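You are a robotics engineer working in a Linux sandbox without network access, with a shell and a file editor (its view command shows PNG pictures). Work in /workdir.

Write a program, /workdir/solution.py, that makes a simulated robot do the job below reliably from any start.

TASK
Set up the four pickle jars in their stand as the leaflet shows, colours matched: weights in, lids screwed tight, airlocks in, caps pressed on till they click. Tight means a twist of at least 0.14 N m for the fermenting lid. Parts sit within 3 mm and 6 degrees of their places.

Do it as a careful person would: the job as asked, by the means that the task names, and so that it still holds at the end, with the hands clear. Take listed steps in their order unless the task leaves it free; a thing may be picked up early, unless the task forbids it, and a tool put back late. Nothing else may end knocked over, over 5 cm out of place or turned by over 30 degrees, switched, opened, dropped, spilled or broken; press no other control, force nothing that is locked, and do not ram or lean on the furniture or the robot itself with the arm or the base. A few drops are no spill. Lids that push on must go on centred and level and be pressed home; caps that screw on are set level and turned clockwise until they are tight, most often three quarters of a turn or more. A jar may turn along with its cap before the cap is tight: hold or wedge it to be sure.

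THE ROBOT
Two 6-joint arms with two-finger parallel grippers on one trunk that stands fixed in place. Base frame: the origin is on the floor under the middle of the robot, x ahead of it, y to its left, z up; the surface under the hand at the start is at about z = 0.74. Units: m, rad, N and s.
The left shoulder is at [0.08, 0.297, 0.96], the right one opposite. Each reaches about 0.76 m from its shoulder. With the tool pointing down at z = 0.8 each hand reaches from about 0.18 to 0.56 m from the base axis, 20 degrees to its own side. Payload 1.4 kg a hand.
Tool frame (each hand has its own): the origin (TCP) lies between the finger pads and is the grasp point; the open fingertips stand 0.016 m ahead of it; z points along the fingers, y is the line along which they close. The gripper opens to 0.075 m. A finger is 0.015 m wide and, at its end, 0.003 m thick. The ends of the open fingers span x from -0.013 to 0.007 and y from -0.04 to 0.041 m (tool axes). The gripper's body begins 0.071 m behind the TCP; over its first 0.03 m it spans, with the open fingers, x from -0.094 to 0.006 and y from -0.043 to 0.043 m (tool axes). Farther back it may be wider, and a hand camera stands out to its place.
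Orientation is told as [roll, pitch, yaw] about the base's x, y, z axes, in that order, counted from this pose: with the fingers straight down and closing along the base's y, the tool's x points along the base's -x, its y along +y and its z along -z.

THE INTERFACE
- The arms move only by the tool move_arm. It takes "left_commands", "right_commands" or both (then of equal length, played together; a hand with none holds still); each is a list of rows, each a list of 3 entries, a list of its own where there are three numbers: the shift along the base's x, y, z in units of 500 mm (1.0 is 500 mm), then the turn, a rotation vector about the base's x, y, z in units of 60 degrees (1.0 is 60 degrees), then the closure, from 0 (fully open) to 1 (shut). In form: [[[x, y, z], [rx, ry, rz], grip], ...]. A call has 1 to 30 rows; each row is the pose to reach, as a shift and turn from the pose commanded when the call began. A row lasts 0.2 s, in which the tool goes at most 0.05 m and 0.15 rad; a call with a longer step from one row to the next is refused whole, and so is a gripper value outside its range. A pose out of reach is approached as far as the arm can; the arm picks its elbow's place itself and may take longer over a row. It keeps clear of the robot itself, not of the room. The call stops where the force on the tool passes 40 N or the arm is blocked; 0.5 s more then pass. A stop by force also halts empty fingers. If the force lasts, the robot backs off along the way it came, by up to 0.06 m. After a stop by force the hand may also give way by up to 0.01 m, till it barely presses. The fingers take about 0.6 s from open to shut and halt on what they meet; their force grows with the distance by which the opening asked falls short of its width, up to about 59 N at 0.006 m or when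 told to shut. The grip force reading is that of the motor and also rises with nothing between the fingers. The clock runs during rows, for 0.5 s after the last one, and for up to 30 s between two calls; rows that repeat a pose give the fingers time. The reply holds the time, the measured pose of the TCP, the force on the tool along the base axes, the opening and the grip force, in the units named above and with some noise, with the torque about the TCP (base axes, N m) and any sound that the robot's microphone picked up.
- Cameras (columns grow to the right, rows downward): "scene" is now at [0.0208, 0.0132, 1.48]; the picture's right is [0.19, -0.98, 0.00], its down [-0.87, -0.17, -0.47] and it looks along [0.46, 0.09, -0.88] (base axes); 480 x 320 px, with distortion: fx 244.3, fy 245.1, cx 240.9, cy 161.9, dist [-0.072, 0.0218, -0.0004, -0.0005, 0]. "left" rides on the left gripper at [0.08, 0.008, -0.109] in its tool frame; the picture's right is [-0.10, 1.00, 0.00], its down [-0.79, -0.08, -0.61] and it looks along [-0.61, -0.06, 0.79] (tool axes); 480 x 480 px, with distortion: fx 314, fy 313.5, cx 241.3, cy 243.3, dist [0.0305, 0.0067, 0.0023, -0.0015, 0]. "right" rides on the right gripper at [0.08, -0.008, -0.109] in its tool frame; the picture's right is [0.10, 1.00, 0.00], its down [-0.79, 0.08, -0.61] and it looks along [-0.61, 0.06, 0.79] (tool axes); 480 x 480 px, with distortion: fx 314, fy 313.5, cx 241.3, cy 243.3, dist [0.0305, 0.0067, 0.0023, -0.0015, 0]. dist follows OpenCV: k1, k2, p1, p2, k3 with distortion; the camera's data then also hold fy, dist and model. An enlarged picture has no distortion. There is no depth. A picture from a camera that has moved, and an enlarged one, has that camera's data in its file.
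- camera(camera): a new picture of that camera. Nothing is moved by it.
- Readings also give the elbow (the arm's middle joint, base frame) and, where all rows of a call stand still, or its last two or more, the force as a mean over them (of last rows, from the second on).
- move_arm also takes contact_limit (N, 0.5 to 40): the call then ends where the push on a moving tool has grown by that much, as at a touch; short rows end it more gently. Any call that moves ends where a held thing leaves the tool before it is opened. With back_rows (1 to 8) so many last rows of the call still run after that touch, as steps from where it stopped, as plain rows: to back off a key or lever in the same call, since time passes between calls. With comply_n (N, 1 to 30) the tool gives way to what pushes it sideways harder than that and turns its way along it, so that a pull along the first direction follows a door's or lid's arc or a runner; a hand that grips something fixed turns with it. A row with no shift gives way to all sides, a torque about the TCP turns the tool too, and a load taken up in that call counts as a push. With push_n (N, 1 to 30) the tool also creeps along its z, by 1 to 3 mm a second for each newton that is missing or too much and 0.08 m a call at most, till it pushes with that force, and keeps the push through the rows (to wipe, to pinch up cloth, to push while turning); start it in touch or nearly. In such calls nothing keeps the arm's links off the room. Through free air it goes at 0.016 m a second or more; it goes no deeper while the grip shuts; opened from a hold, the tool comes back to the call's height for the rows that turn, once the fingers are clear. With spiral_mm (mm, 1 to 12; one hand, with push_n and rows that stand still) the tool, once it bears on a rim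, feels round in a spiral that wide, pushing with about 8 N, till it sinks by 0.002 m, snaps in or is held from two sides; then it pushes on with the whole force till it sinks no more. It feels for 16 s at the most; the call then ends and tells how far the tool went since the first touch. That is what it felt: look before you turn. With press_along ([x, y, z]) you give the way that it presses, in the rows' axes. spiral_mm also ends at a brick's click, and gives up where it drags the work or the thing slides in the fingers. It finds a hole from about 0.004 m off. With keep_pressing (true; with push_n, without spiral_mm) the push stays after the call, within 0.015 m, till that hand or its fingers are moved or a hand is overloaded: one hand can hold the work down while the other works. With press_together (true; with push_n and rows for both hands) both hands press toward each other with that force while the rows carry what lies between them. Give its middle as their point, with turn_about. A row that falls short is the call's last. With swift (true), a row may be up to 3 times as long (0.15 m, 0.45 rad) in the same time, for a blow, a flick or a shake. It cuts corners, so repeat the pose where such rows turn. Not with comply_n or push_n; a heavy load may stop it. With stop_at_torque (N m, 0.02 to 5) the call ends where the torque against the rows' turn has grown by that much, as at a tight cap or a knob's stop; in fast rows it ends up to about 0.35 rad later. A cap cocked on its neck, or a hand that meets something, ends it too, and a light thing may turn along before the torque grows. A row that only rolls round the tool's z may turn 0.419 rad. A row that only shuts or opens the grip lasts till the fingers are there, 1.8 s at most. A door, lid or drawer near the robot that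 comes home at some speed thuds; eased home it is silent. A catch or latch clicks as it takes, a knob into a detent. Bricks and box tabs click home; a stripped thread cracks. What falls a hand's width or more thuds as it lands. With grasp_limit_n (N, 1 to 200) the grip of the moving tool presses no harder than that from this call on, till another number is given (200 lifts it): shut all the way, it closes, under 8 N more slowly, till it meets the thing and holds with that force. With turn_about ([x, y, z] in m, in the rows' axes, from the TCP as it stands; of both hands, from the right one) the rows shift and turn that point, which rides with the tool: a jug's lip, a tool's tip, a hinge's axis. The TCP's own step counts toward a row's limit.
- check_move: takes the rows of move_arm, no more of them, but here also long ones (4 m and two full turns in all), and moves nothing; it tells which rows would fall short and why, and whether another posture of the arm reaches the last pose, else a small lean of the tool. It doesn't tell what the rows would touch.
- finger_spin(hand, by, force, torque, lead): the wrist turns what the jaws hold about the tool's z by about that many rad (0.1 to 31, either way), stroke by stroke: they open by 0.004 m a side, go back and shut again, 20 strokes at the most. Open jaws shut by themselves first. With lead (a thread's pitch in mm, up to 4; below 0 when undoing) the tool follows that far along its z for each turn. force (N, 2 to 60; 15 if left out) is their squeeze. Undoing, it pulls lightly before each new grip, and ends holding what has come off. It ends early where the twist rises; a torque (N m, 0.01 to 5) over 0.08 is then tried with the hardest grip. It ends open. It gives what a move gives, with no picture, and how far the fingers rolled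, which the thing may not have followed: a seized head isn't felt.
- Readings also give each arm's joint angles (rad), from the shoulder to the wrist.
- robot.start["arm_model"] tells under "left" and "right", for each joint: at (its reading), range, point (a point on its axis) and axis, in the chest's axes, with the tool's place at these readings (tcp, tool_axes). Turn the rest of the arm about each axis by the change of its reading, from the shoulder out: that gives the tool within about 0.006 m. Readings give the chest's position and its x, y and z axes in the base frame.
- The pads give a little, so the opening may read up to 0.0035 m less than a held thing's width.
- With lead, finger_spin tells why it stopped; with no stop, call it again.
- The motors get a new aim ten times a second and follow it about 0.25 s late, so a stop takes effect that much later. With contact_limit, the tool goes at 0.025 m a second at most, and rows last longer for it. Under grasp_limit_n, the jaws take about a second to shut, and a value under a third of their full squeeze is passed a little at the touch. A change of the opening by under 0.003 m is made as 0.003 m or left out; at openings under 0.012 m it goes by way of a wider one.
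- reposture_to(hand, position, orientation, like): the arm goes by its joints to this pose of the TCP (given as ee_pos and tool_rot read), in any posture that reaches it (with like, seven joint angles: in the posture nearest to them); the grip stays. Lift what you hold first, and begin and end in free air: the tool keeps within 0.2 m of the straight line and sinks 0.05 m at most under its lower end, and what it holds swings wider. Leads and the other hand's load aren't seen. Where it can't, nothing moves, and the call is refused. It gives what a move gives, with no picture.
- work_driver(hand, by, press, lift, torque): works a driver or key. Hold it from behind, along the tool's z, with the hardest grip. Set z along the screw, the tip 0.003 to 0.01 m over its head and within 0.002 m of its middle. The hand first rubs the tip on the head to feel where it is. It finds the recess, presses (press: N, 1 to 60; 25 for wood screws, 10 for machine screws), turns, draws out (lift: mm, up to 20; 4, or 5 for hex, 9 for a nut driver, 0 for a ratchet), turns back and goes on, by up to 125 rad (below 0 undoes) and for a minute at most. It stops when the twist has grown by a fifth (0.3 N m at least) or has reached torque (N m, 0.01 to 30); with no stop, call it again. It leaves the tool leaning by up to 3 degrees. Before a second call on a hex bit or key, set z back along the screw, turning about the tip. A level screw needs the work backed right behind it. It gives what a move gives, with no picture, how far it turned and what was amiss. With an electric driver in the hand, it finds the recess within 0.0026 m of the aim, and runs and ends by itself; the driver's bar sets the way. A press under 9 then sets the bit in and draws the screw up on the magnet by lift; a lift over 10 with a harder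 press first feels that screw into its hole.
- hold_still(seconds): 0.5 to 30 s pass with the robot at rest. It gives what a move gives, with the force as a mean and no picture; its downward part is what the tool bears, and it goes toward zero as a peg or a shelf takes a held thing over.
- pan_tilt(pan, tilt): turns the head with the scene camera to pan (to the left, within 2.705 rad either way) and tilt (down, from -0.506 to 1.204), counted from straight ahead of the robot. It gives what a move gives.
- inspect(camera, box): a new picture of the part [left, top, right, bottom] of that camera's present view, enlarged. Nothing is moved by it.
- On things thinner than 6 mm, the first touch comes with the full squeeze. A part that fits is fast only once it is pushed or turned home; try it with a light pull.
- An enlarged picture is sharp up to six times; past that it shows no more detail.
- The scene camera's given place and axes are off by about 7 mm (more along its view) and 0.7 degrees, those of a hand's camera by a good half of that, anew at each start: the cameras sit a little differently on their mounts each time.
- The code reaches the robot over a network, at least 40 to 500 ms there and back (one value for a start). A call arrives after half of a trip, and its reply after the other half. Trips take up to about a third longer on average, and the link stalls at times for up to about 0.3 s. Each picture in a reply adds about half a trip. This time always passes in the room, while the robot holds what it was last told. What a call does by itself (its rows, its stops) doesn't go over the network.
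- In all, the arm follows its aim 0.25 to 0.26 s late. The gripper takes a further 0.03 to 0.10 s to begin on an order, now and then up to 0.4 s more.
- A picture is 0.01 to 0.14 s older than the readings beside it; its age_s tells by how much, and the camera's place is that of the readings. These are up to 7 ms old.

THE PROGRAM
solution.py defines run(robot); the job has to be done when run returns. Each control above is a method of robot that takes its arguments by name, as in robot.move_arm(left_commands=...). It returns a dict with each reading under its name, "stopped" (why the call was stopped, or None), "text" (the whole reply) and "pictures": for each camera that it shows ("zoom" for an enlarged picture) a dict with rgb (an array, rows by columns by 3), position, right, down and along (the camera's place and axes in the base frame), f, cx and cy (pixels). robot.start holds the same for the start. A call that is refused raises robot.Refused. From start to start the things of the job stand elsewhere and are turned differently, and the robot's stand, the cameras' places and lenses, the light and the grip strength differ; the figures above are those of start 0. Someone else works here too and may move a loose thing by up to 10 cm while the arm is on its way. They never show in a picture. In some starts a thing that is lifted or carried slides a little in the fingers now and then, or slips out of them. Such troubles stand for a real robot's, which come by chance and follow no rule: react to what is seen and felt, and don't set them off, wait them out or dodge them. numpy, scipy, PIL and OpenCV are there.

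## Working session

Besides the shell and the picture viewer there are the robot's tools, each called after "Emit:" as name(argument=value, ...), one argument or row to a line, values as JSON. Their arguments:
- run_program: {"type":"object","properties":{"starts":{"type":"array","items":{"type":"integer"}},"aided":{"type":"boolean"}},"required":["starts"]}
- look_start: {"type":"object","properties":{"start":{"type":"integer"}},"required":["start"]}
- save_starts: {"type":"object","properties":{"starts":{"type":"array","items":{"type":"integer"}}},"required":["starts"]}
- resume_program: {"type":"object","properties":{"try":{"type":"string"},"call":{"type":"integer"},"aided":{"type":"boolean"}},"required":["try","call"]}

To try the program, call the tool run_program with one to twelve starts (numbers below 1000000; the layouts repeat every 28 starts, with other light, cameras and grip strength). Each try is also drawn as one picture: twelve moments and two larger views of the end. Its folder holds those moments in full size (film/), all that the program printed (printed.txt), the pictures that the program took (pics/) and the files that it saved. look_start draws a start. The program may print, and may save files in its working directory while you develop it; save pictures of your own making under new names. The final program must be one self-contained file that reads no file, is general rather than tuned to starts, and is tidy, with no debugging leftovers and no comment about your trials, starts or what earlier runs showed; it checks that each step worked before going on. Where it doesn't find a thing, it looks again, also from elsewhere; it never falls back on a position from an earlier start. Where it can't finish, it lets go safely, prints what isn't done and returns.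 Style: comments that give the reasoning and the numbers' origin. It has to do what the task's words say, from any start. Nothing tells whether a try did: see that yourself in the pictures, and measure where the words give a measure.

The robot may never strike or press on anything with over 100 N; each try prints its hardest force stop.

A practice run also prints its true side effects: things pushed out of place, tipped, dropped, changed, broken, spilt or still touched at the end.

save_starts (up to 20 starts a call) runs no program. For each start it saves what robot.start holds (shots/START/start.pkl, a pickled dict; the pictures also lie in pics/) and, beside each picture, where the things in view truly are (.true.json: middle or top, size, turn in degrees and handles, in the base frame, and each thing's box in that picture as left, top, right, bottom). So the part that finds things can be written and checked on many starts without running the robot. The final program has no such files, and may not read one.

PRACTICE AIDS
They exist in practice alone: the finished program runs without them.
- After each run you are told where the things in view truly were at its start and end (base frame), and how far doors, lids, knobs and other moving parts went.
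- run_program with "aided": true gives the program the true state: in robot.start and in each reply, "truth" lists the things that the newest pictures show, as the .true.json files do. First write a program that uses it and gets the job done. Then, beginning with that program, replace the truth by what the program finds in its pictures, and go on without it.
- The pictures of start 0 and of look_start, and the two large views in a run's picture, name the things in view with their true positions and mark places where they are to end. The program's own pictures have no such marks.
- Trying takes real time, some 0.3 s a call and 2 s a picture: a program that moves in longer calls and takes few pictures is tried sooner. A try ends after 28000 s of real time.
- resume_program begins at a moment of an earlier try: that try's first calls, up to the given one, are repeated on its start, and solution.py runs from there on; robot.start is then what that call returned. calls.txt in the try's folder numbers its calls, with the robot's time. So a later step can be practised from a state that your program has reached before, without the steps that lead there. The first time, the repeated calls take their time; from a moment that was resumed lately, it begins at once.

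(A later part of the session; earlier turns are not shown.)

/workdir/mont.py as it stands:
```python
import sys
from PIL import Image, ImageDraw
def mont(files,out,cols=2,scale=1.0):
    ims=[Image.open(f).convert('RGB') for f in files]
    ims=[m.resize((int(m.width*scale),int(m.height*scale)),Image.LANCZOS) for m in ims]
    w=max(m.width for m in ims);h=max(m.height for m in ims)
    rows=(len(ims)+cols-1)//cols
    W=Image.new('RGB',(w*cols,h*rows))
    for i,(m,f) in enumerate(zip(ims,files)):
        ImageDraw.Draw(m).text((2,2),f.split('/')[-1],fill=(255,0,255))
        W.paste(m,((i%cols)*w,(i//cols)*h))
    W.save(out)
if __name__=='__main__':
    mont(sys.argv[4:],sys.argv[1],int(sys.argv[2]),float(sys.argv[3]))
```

View /tmp/end.png

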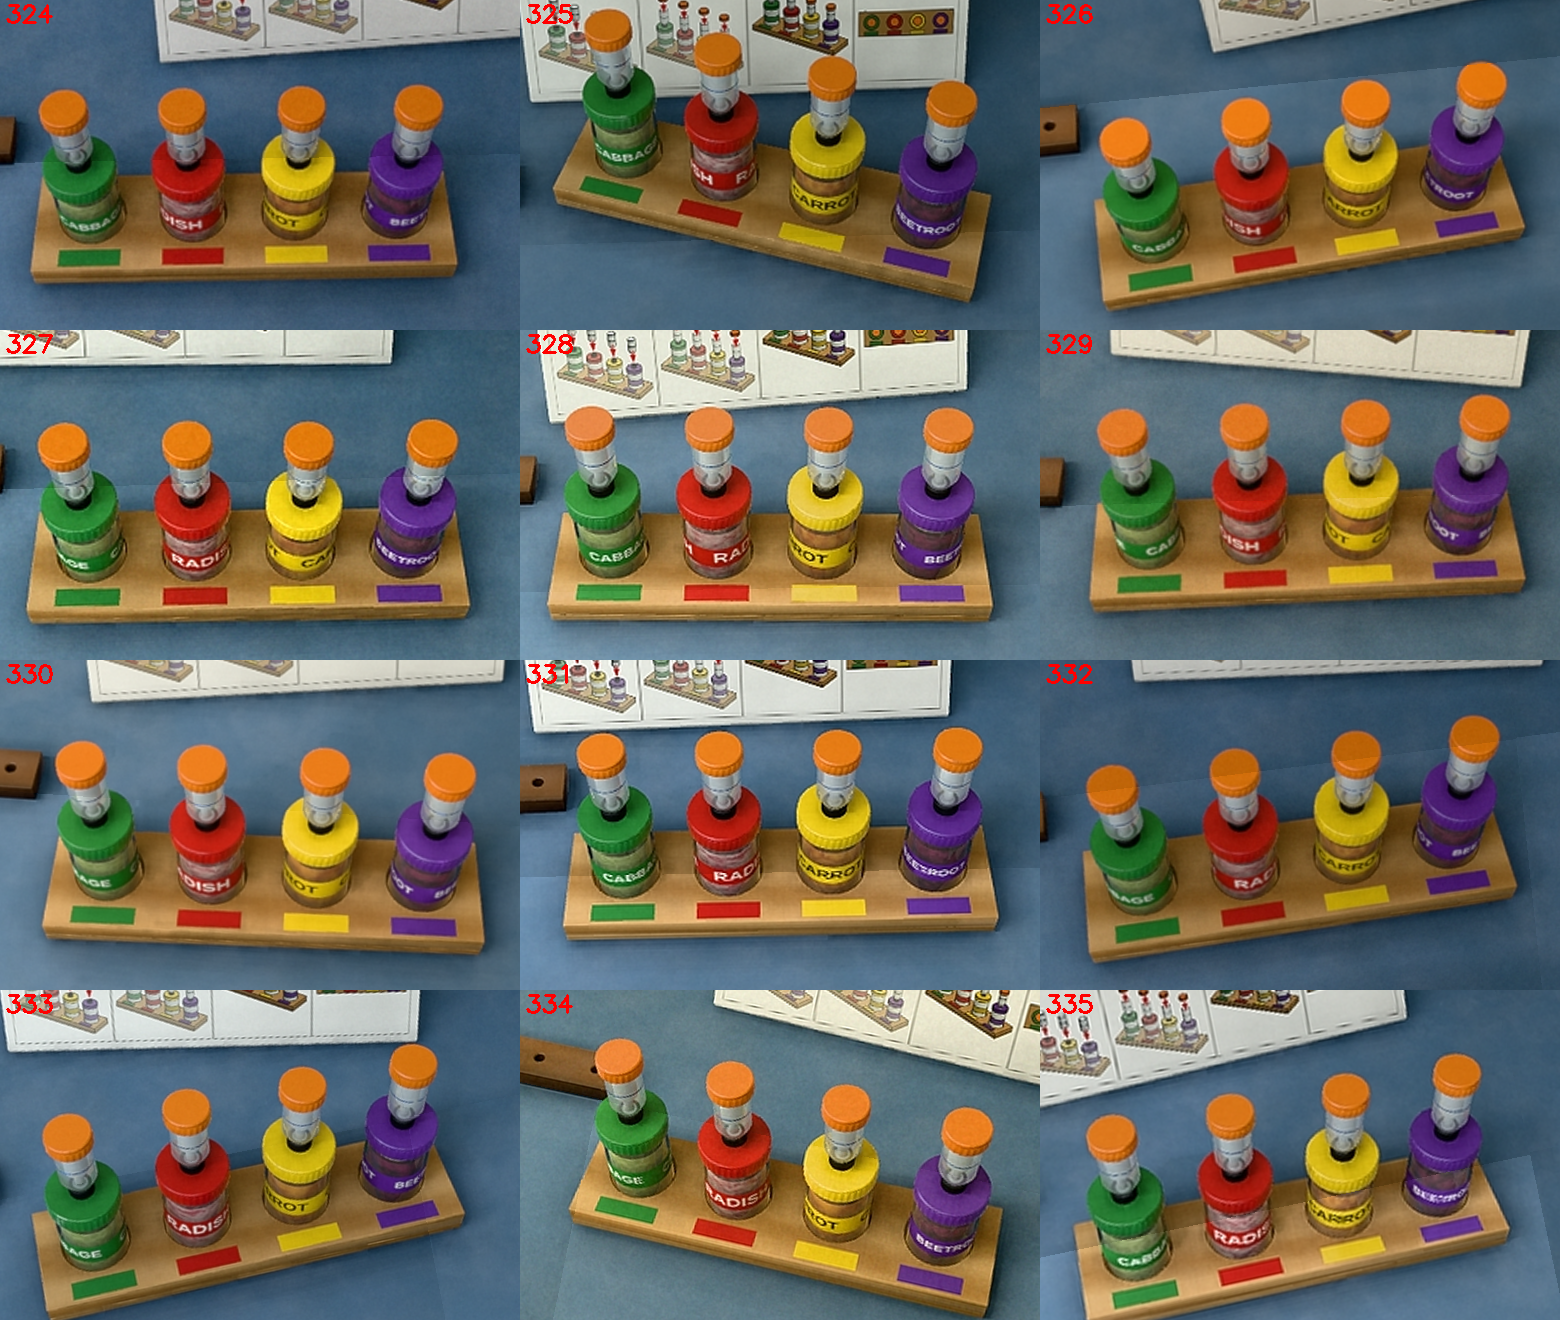

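```bash
cd /workdir && sed -n '552,598p;748,763p' runs/045_start325/calls.txt | awk '{printf "%s:%s:%s ",$1,$2,substr($4,1,4)}'; echo; sed -n '556,576p' runs/045_start328/calls.txt | awk '{printf "%s:%s:%s ",$1,$2,substr($4,1,4)}'; echo; ls runs/045_start325/pics | grep png | sort -n | wc -l;  ls runs/045_start325/pics | grep png | sort -n | awk -F_ '($1>545&&$1<600)||($1>740&&$1<765)' | tr '\n' ' '; echo; ls runs/045_start328/pics | grep png | sort -n | awk -F_ '($1>550&&$1<580)' | tr '\n' ' '
```

```text
552:966.7:move 553:969.6:move 554:971.6:move 555:974.5:move 556:977.4:move 557:979.2:move 558:981.0:move 559:982.5:move 560:987.9:move 561:988.1:insp 562:991.2:move 563:993.2:move 564:996.1:move 565:998.2:move 566:1000.8:move 567:1003.0:hold 568:1004.1:move 569:1005.7:move 570:1008.6:move 571:1009.5:repo 572:1016.3:move 573:1018.0:move 574:1018.3:insp 575:1018.6:insp 576:1019.0:insp 577:1019.3:insp 578:1019.6:insp 579:1020.0:insp 580:1023.5:move 581:1030.3:move 582:1032.0:move 583:1032.2:insp 584:1032.6:insp 585:1033.9:move 586:1035.9:move 587:1036.1:insp 588:1037.4:move 589:1040.1:move 590:1042.0:move 591:1045.2:move 592:1047.6:move 593:1049.9:hold 594:1051.0:move 595:1052.5:move 596:1054.7:move 597:1055.6:repo 598:1062.4:move 748:1361.6:move 749:1364.5:move 750:1366.7:move 751:1369.0:move 752:1370.5:move 753:1374.5:move 754:1374.7:insp 755:1377.8:move 756:1380.0:move 757:1383.5:move 758:1385.7:hold 759:1386.9:move 760:1388.4:move 761:1390.7:move 762:1391.7:repo 763:1398.6:move 
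556:981.7:move 557:986.3:move 558:986.5:insp 559:989.4:move 560:991.3:move 561:994.4:move 562:997.5:move 563:999.0:move 564:1001.4:move 565:1005.9:move 566:1006.1:insp 567:1009.2:move 568:1011.1:move 569:1014.5:move 570:1016.9:move 571:1019.1:hold 572:1020.2:move 573:1021.8:move 574:1023.9:move 575:1024.8:repo 576:1031.6:move 
362
550_zoom.png 551_zoom.png 555_zoom.png 556_zoom.png 559_zoom.png 577_zoom.png 588_zoom.png 599_zoom.png 746_zoom.png 747_zoom.png 750_zoom.png 758_zoom.png 
551_zoom.png 553_zoom.png 554_zoom.png 561_zoom.png 562_zoom.png 568_zoom.png 569_zoom.png 573_zoom.png 
```

```bash
cd /workdir && ls runs/045_start325/pics | grep png | sort -n | sed 's/_zoom.png//' | tr '\n' ' ' | cut -c1-1500; echo; grep -n insp runs/045_start325/calls.txt | wc -l; python3 - <<'E'
import glob,re
for s,ks in ((325,(561,587,754)),(328,(566,))):
    calls=[l.split() for l in open(f'runs/045_start{s}/calls.txt')]
    pic=[int(c[0]) for c in calls if c[-1] in('inspect','camera')]
    fs=sorted(glob.glob(f'runs/045_start{s}/pics/*.png'),key=lambda f:int(re.findall(r'(\d+)_\w+.png',f)[0]))
    print(s,len(pic),len(fs),[(k,fs[pic.index(k)+len(fs)-len(pic)][-13:]) for k in ks])
E
```

```text
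000_left.png 000_right.png 000_scene.png 005_scene.png 006 007 008 009 010 011 014 016 019 021 024 026 031 033 036 038 041 043 049 050 054 058 060 061 064 065 080 081 085 086 089 093 097 098 100 101 118 119 123 124 127 130 134 135 137 138 152 153 159 160 164 167 170 171 173 174 183 184 191 192 194 197 200 203 204 206 207 220 221 224 225 227 230 234 236 237 239 240 256 257 263 264 266 269 272 274 275 277 278 297 298 302 303 305 308 311 313 314 316 317 331 332 338 339 341 344 347 349 350 352 353 361 362 365 366 369 381 397 408 409 412 413 415 418 421 423 424 426 427 443 444 447 448 451 462 472 483 494 504 505 511 512 514 518 529 531 532 534 535 550 551 555 556 559 577 588 599 610 623 624 625 626 627 628 632 633 637 650 651 652 653 654 655 657 659 661 663 665 668 671 673 675 677 679 681 686 687 690 699 707 708 713 714 716 719 724 726 727 730 731 739 740 746 747 750 758 768 776 784 792 801 809 820 821 822 823 824 825 829 830 834 842 850 851 856 857 860 863 865 866 868 869 881 882 887 888 891 892 895 898 900 901 903 904 909 910 915 916 920 921 924 928 931 932 934 935 940 941 946 947 951 952 955 959 962 963 965 966 971 972 975 976 982 983 989 990 993 994 996 999 1003 1006 1007 1009 1010 1016 1017 1021 1022 1025 1026 1029 1037 1038 1044 1045 1047 1050 1053 1055 1056 1058 1059 1072 1073 1077 1078 1081 1082 1085 1095 1096 1099 1100 1102 1105 1108 1110 1111 1114 1115 1124 1125 1129 1130 1133 1134 1137 1145 1146 1149 1150 1152 1155 1158 1161 1162 1164 1165 1177 1178 1181 1182 1195 1196 

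358
325 359 362 [(561, '/610_zoom.png'), (587, '/637_zoom.png'), (754, '/809_zoom.png')]
328 357 360 [(566, '/616_zoom.png')]
```

```bash
cd /workdir && P=runs/045_start325/pics; Q=runs/045_start328/pics; python3 mont.py /tmp/m.png 3 1.0 $P/610_zoom.png $P/632_zoom.png $P/633_zoom.png $P/637_zoom.png $P/809_zoom.png $Q/616_zoom.png && echo ok
```

```text
ok
```

View /tmp/m.png

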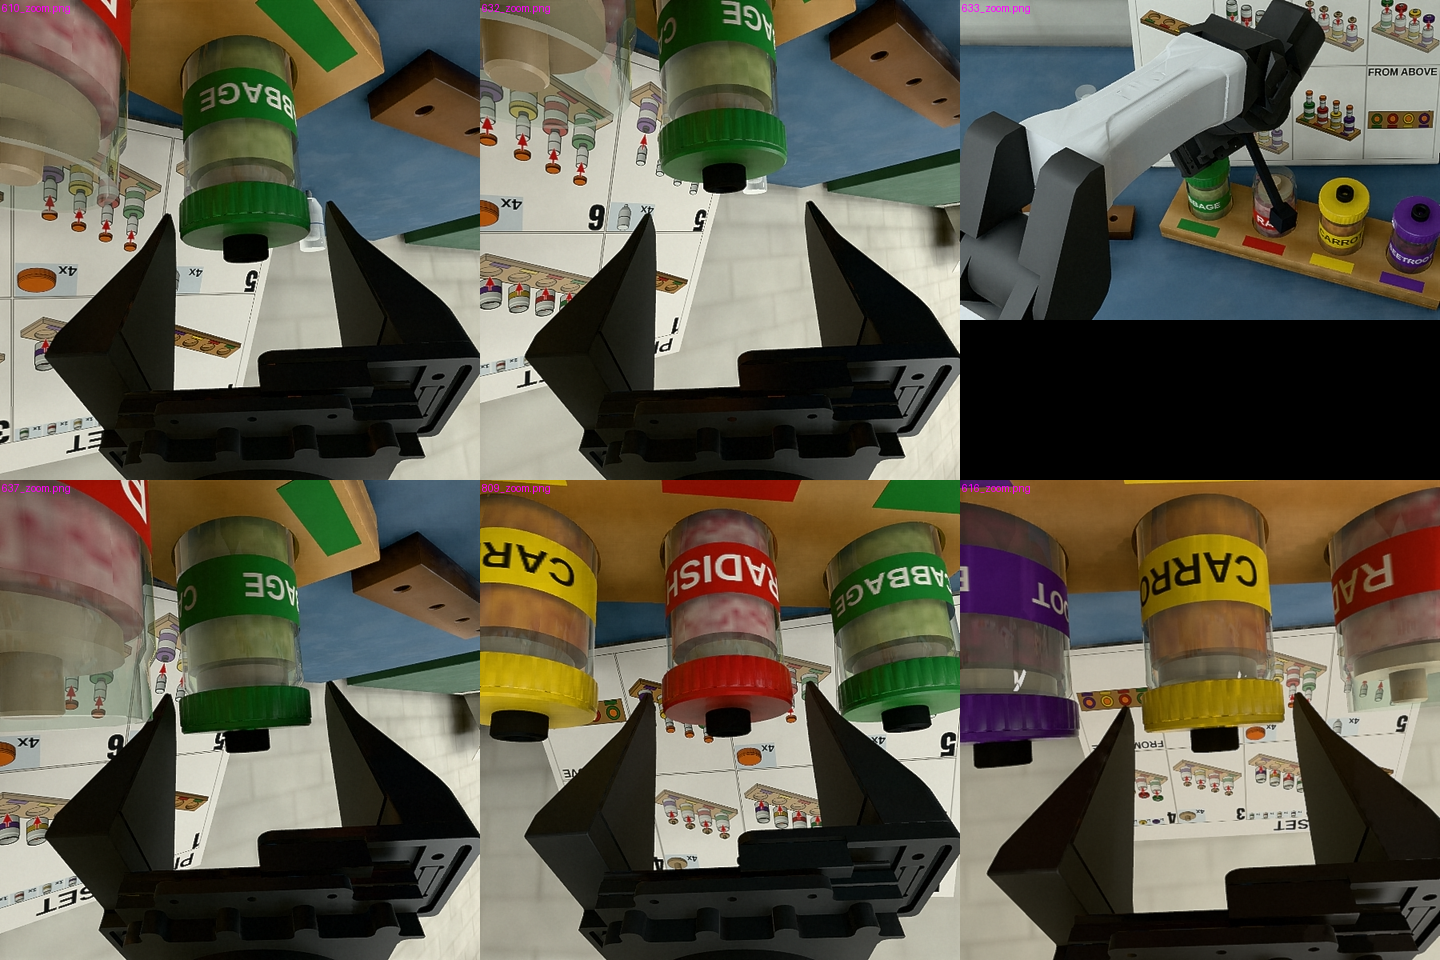

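```bash
cd /workdir; grep -h -n -E '#' src/[b-f]_*.py | grep -v -- '-----' | sed -E 's/^[0-9]+://; s/^[^#]*#/#/' | cut -c1-130; grep -n -i -E '\b(trial|start [0-9]|layout|run [0-9]|earlier run|debug|TODO)\b' solution.py; cmp solution.py tmp/solution_045.py && echo same
```

```text
# What the things look like. Sizes are measured in enlarged pictures; a thing's frame has its
# origin in the middle of its foot and z along its axis.
# Colours (RGB) of lit tops, sampled from pictures. The pickles: cabbage, radish, carrot, beetroot.
# walls look about this much darker than tops
# The stand and the empty rack are boxes. The stand has a round pocket behind each coloured label.
# the glass hardly shows; the pickles and the band do
# an airlock: stem, inner bell, blue ring, clear shell
# A wall's silhouette lies where the plane through the eye touches it.
# on its side, the shell is lit from above and looks milky
# Fitting those shapes to the edges in a picture.
# Brightness, red - green and yellow - blue. Brightness counts less, since shadows change it.
# where the robot is in the way
# Rays just either side of each point tell whether it is an edge, and of which colours.
# ever nearer edges count
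# The arm's geometry. Lengths and ranges are those of robot.start["arm_model"], without its idle
# third joint: shoulder yaw, shoulder pitch, elbow, wrist pitch, wrist yaw, roll.
# The ends of travel, and the bounds that plans keep to: these leave room for corrections and wind-up.
# The elbow is straight at 0.24 rad. Near that it turns far for a short step, and below 0.44 the arm may swing.
# kg, estimated, at elbow, wrist pitch, wrist yaw and hand
# as the hand's camera sees it; y counts from the finger's inner face
# A finger's sloping edge (z, x), from a picture of the hand's side; its other edge is straight.
# The gripper's body, the camera and its stalk, as points on their hulls, from the same picture.
# The plate that carries the arms: its top front corner, as far as check_move keeps a hand off it, and its hull.
# One Kalman filter holds all that is uncertain: the cameras' mounts, how each arm truly differs
# from its readings, and where each thing is, on the table or in a hand.
# the head, two arms, the stand and twenty parts
# a little over its stated errors
# local is None while the thing is not found
# the colour of its place once it is there; screwed or clicked home
# the colour of the place to which it was last carried
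# how far it has been screwed on
# whether it has been carried to a free place
# how often in a row a close look has not found it
# Between the pads it can slide down, and pivot about the line from pad to pad, but hardly move otherwise.
# twice, since the first correction is too large to be linear
# Looking: finding things that are not yet known, and measuring those that are.
# These lie between what a thing scores and what bare table or another thing does.
# the share of its edges that confirms a known thing
# the vote that proves a new one, and the one that keeps it
# For each kind: the height and the radius of the patch of colour that hints at it.
# a first guess, until it is seen
# the table's sheen shifts its colour, so only half of a cast is taken out
# Burnt-out white has to stay white, so the curve bends at the middle.
# No fit is trusted beyond 0.15 mm plus a quarter of a pixel.
# Distance shows only in a thing's size: to a pixel, or to five where fingers hide its sides.
# The wider the search, the better a chance match can be; the stand's straight edges match easily.
# A held airlock may have the leaflet behind it, against which its clear shell hardly shows.
# by the glass and the neighbours in the stand
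# more than four sigmas: the thing has shifted, or the fit is wrong
# the head sees little of what a hand holds
# wider than any part
# its foot
# its outline shows it to lean back by 28 to 31 degrees
# a pixel is about a millimetre here; things before it may cut it into pieces
# Its top and its front show; either end may be hidden.
# these would merge with the paper
# before the leaflet only the lower part shows against the table
same
```

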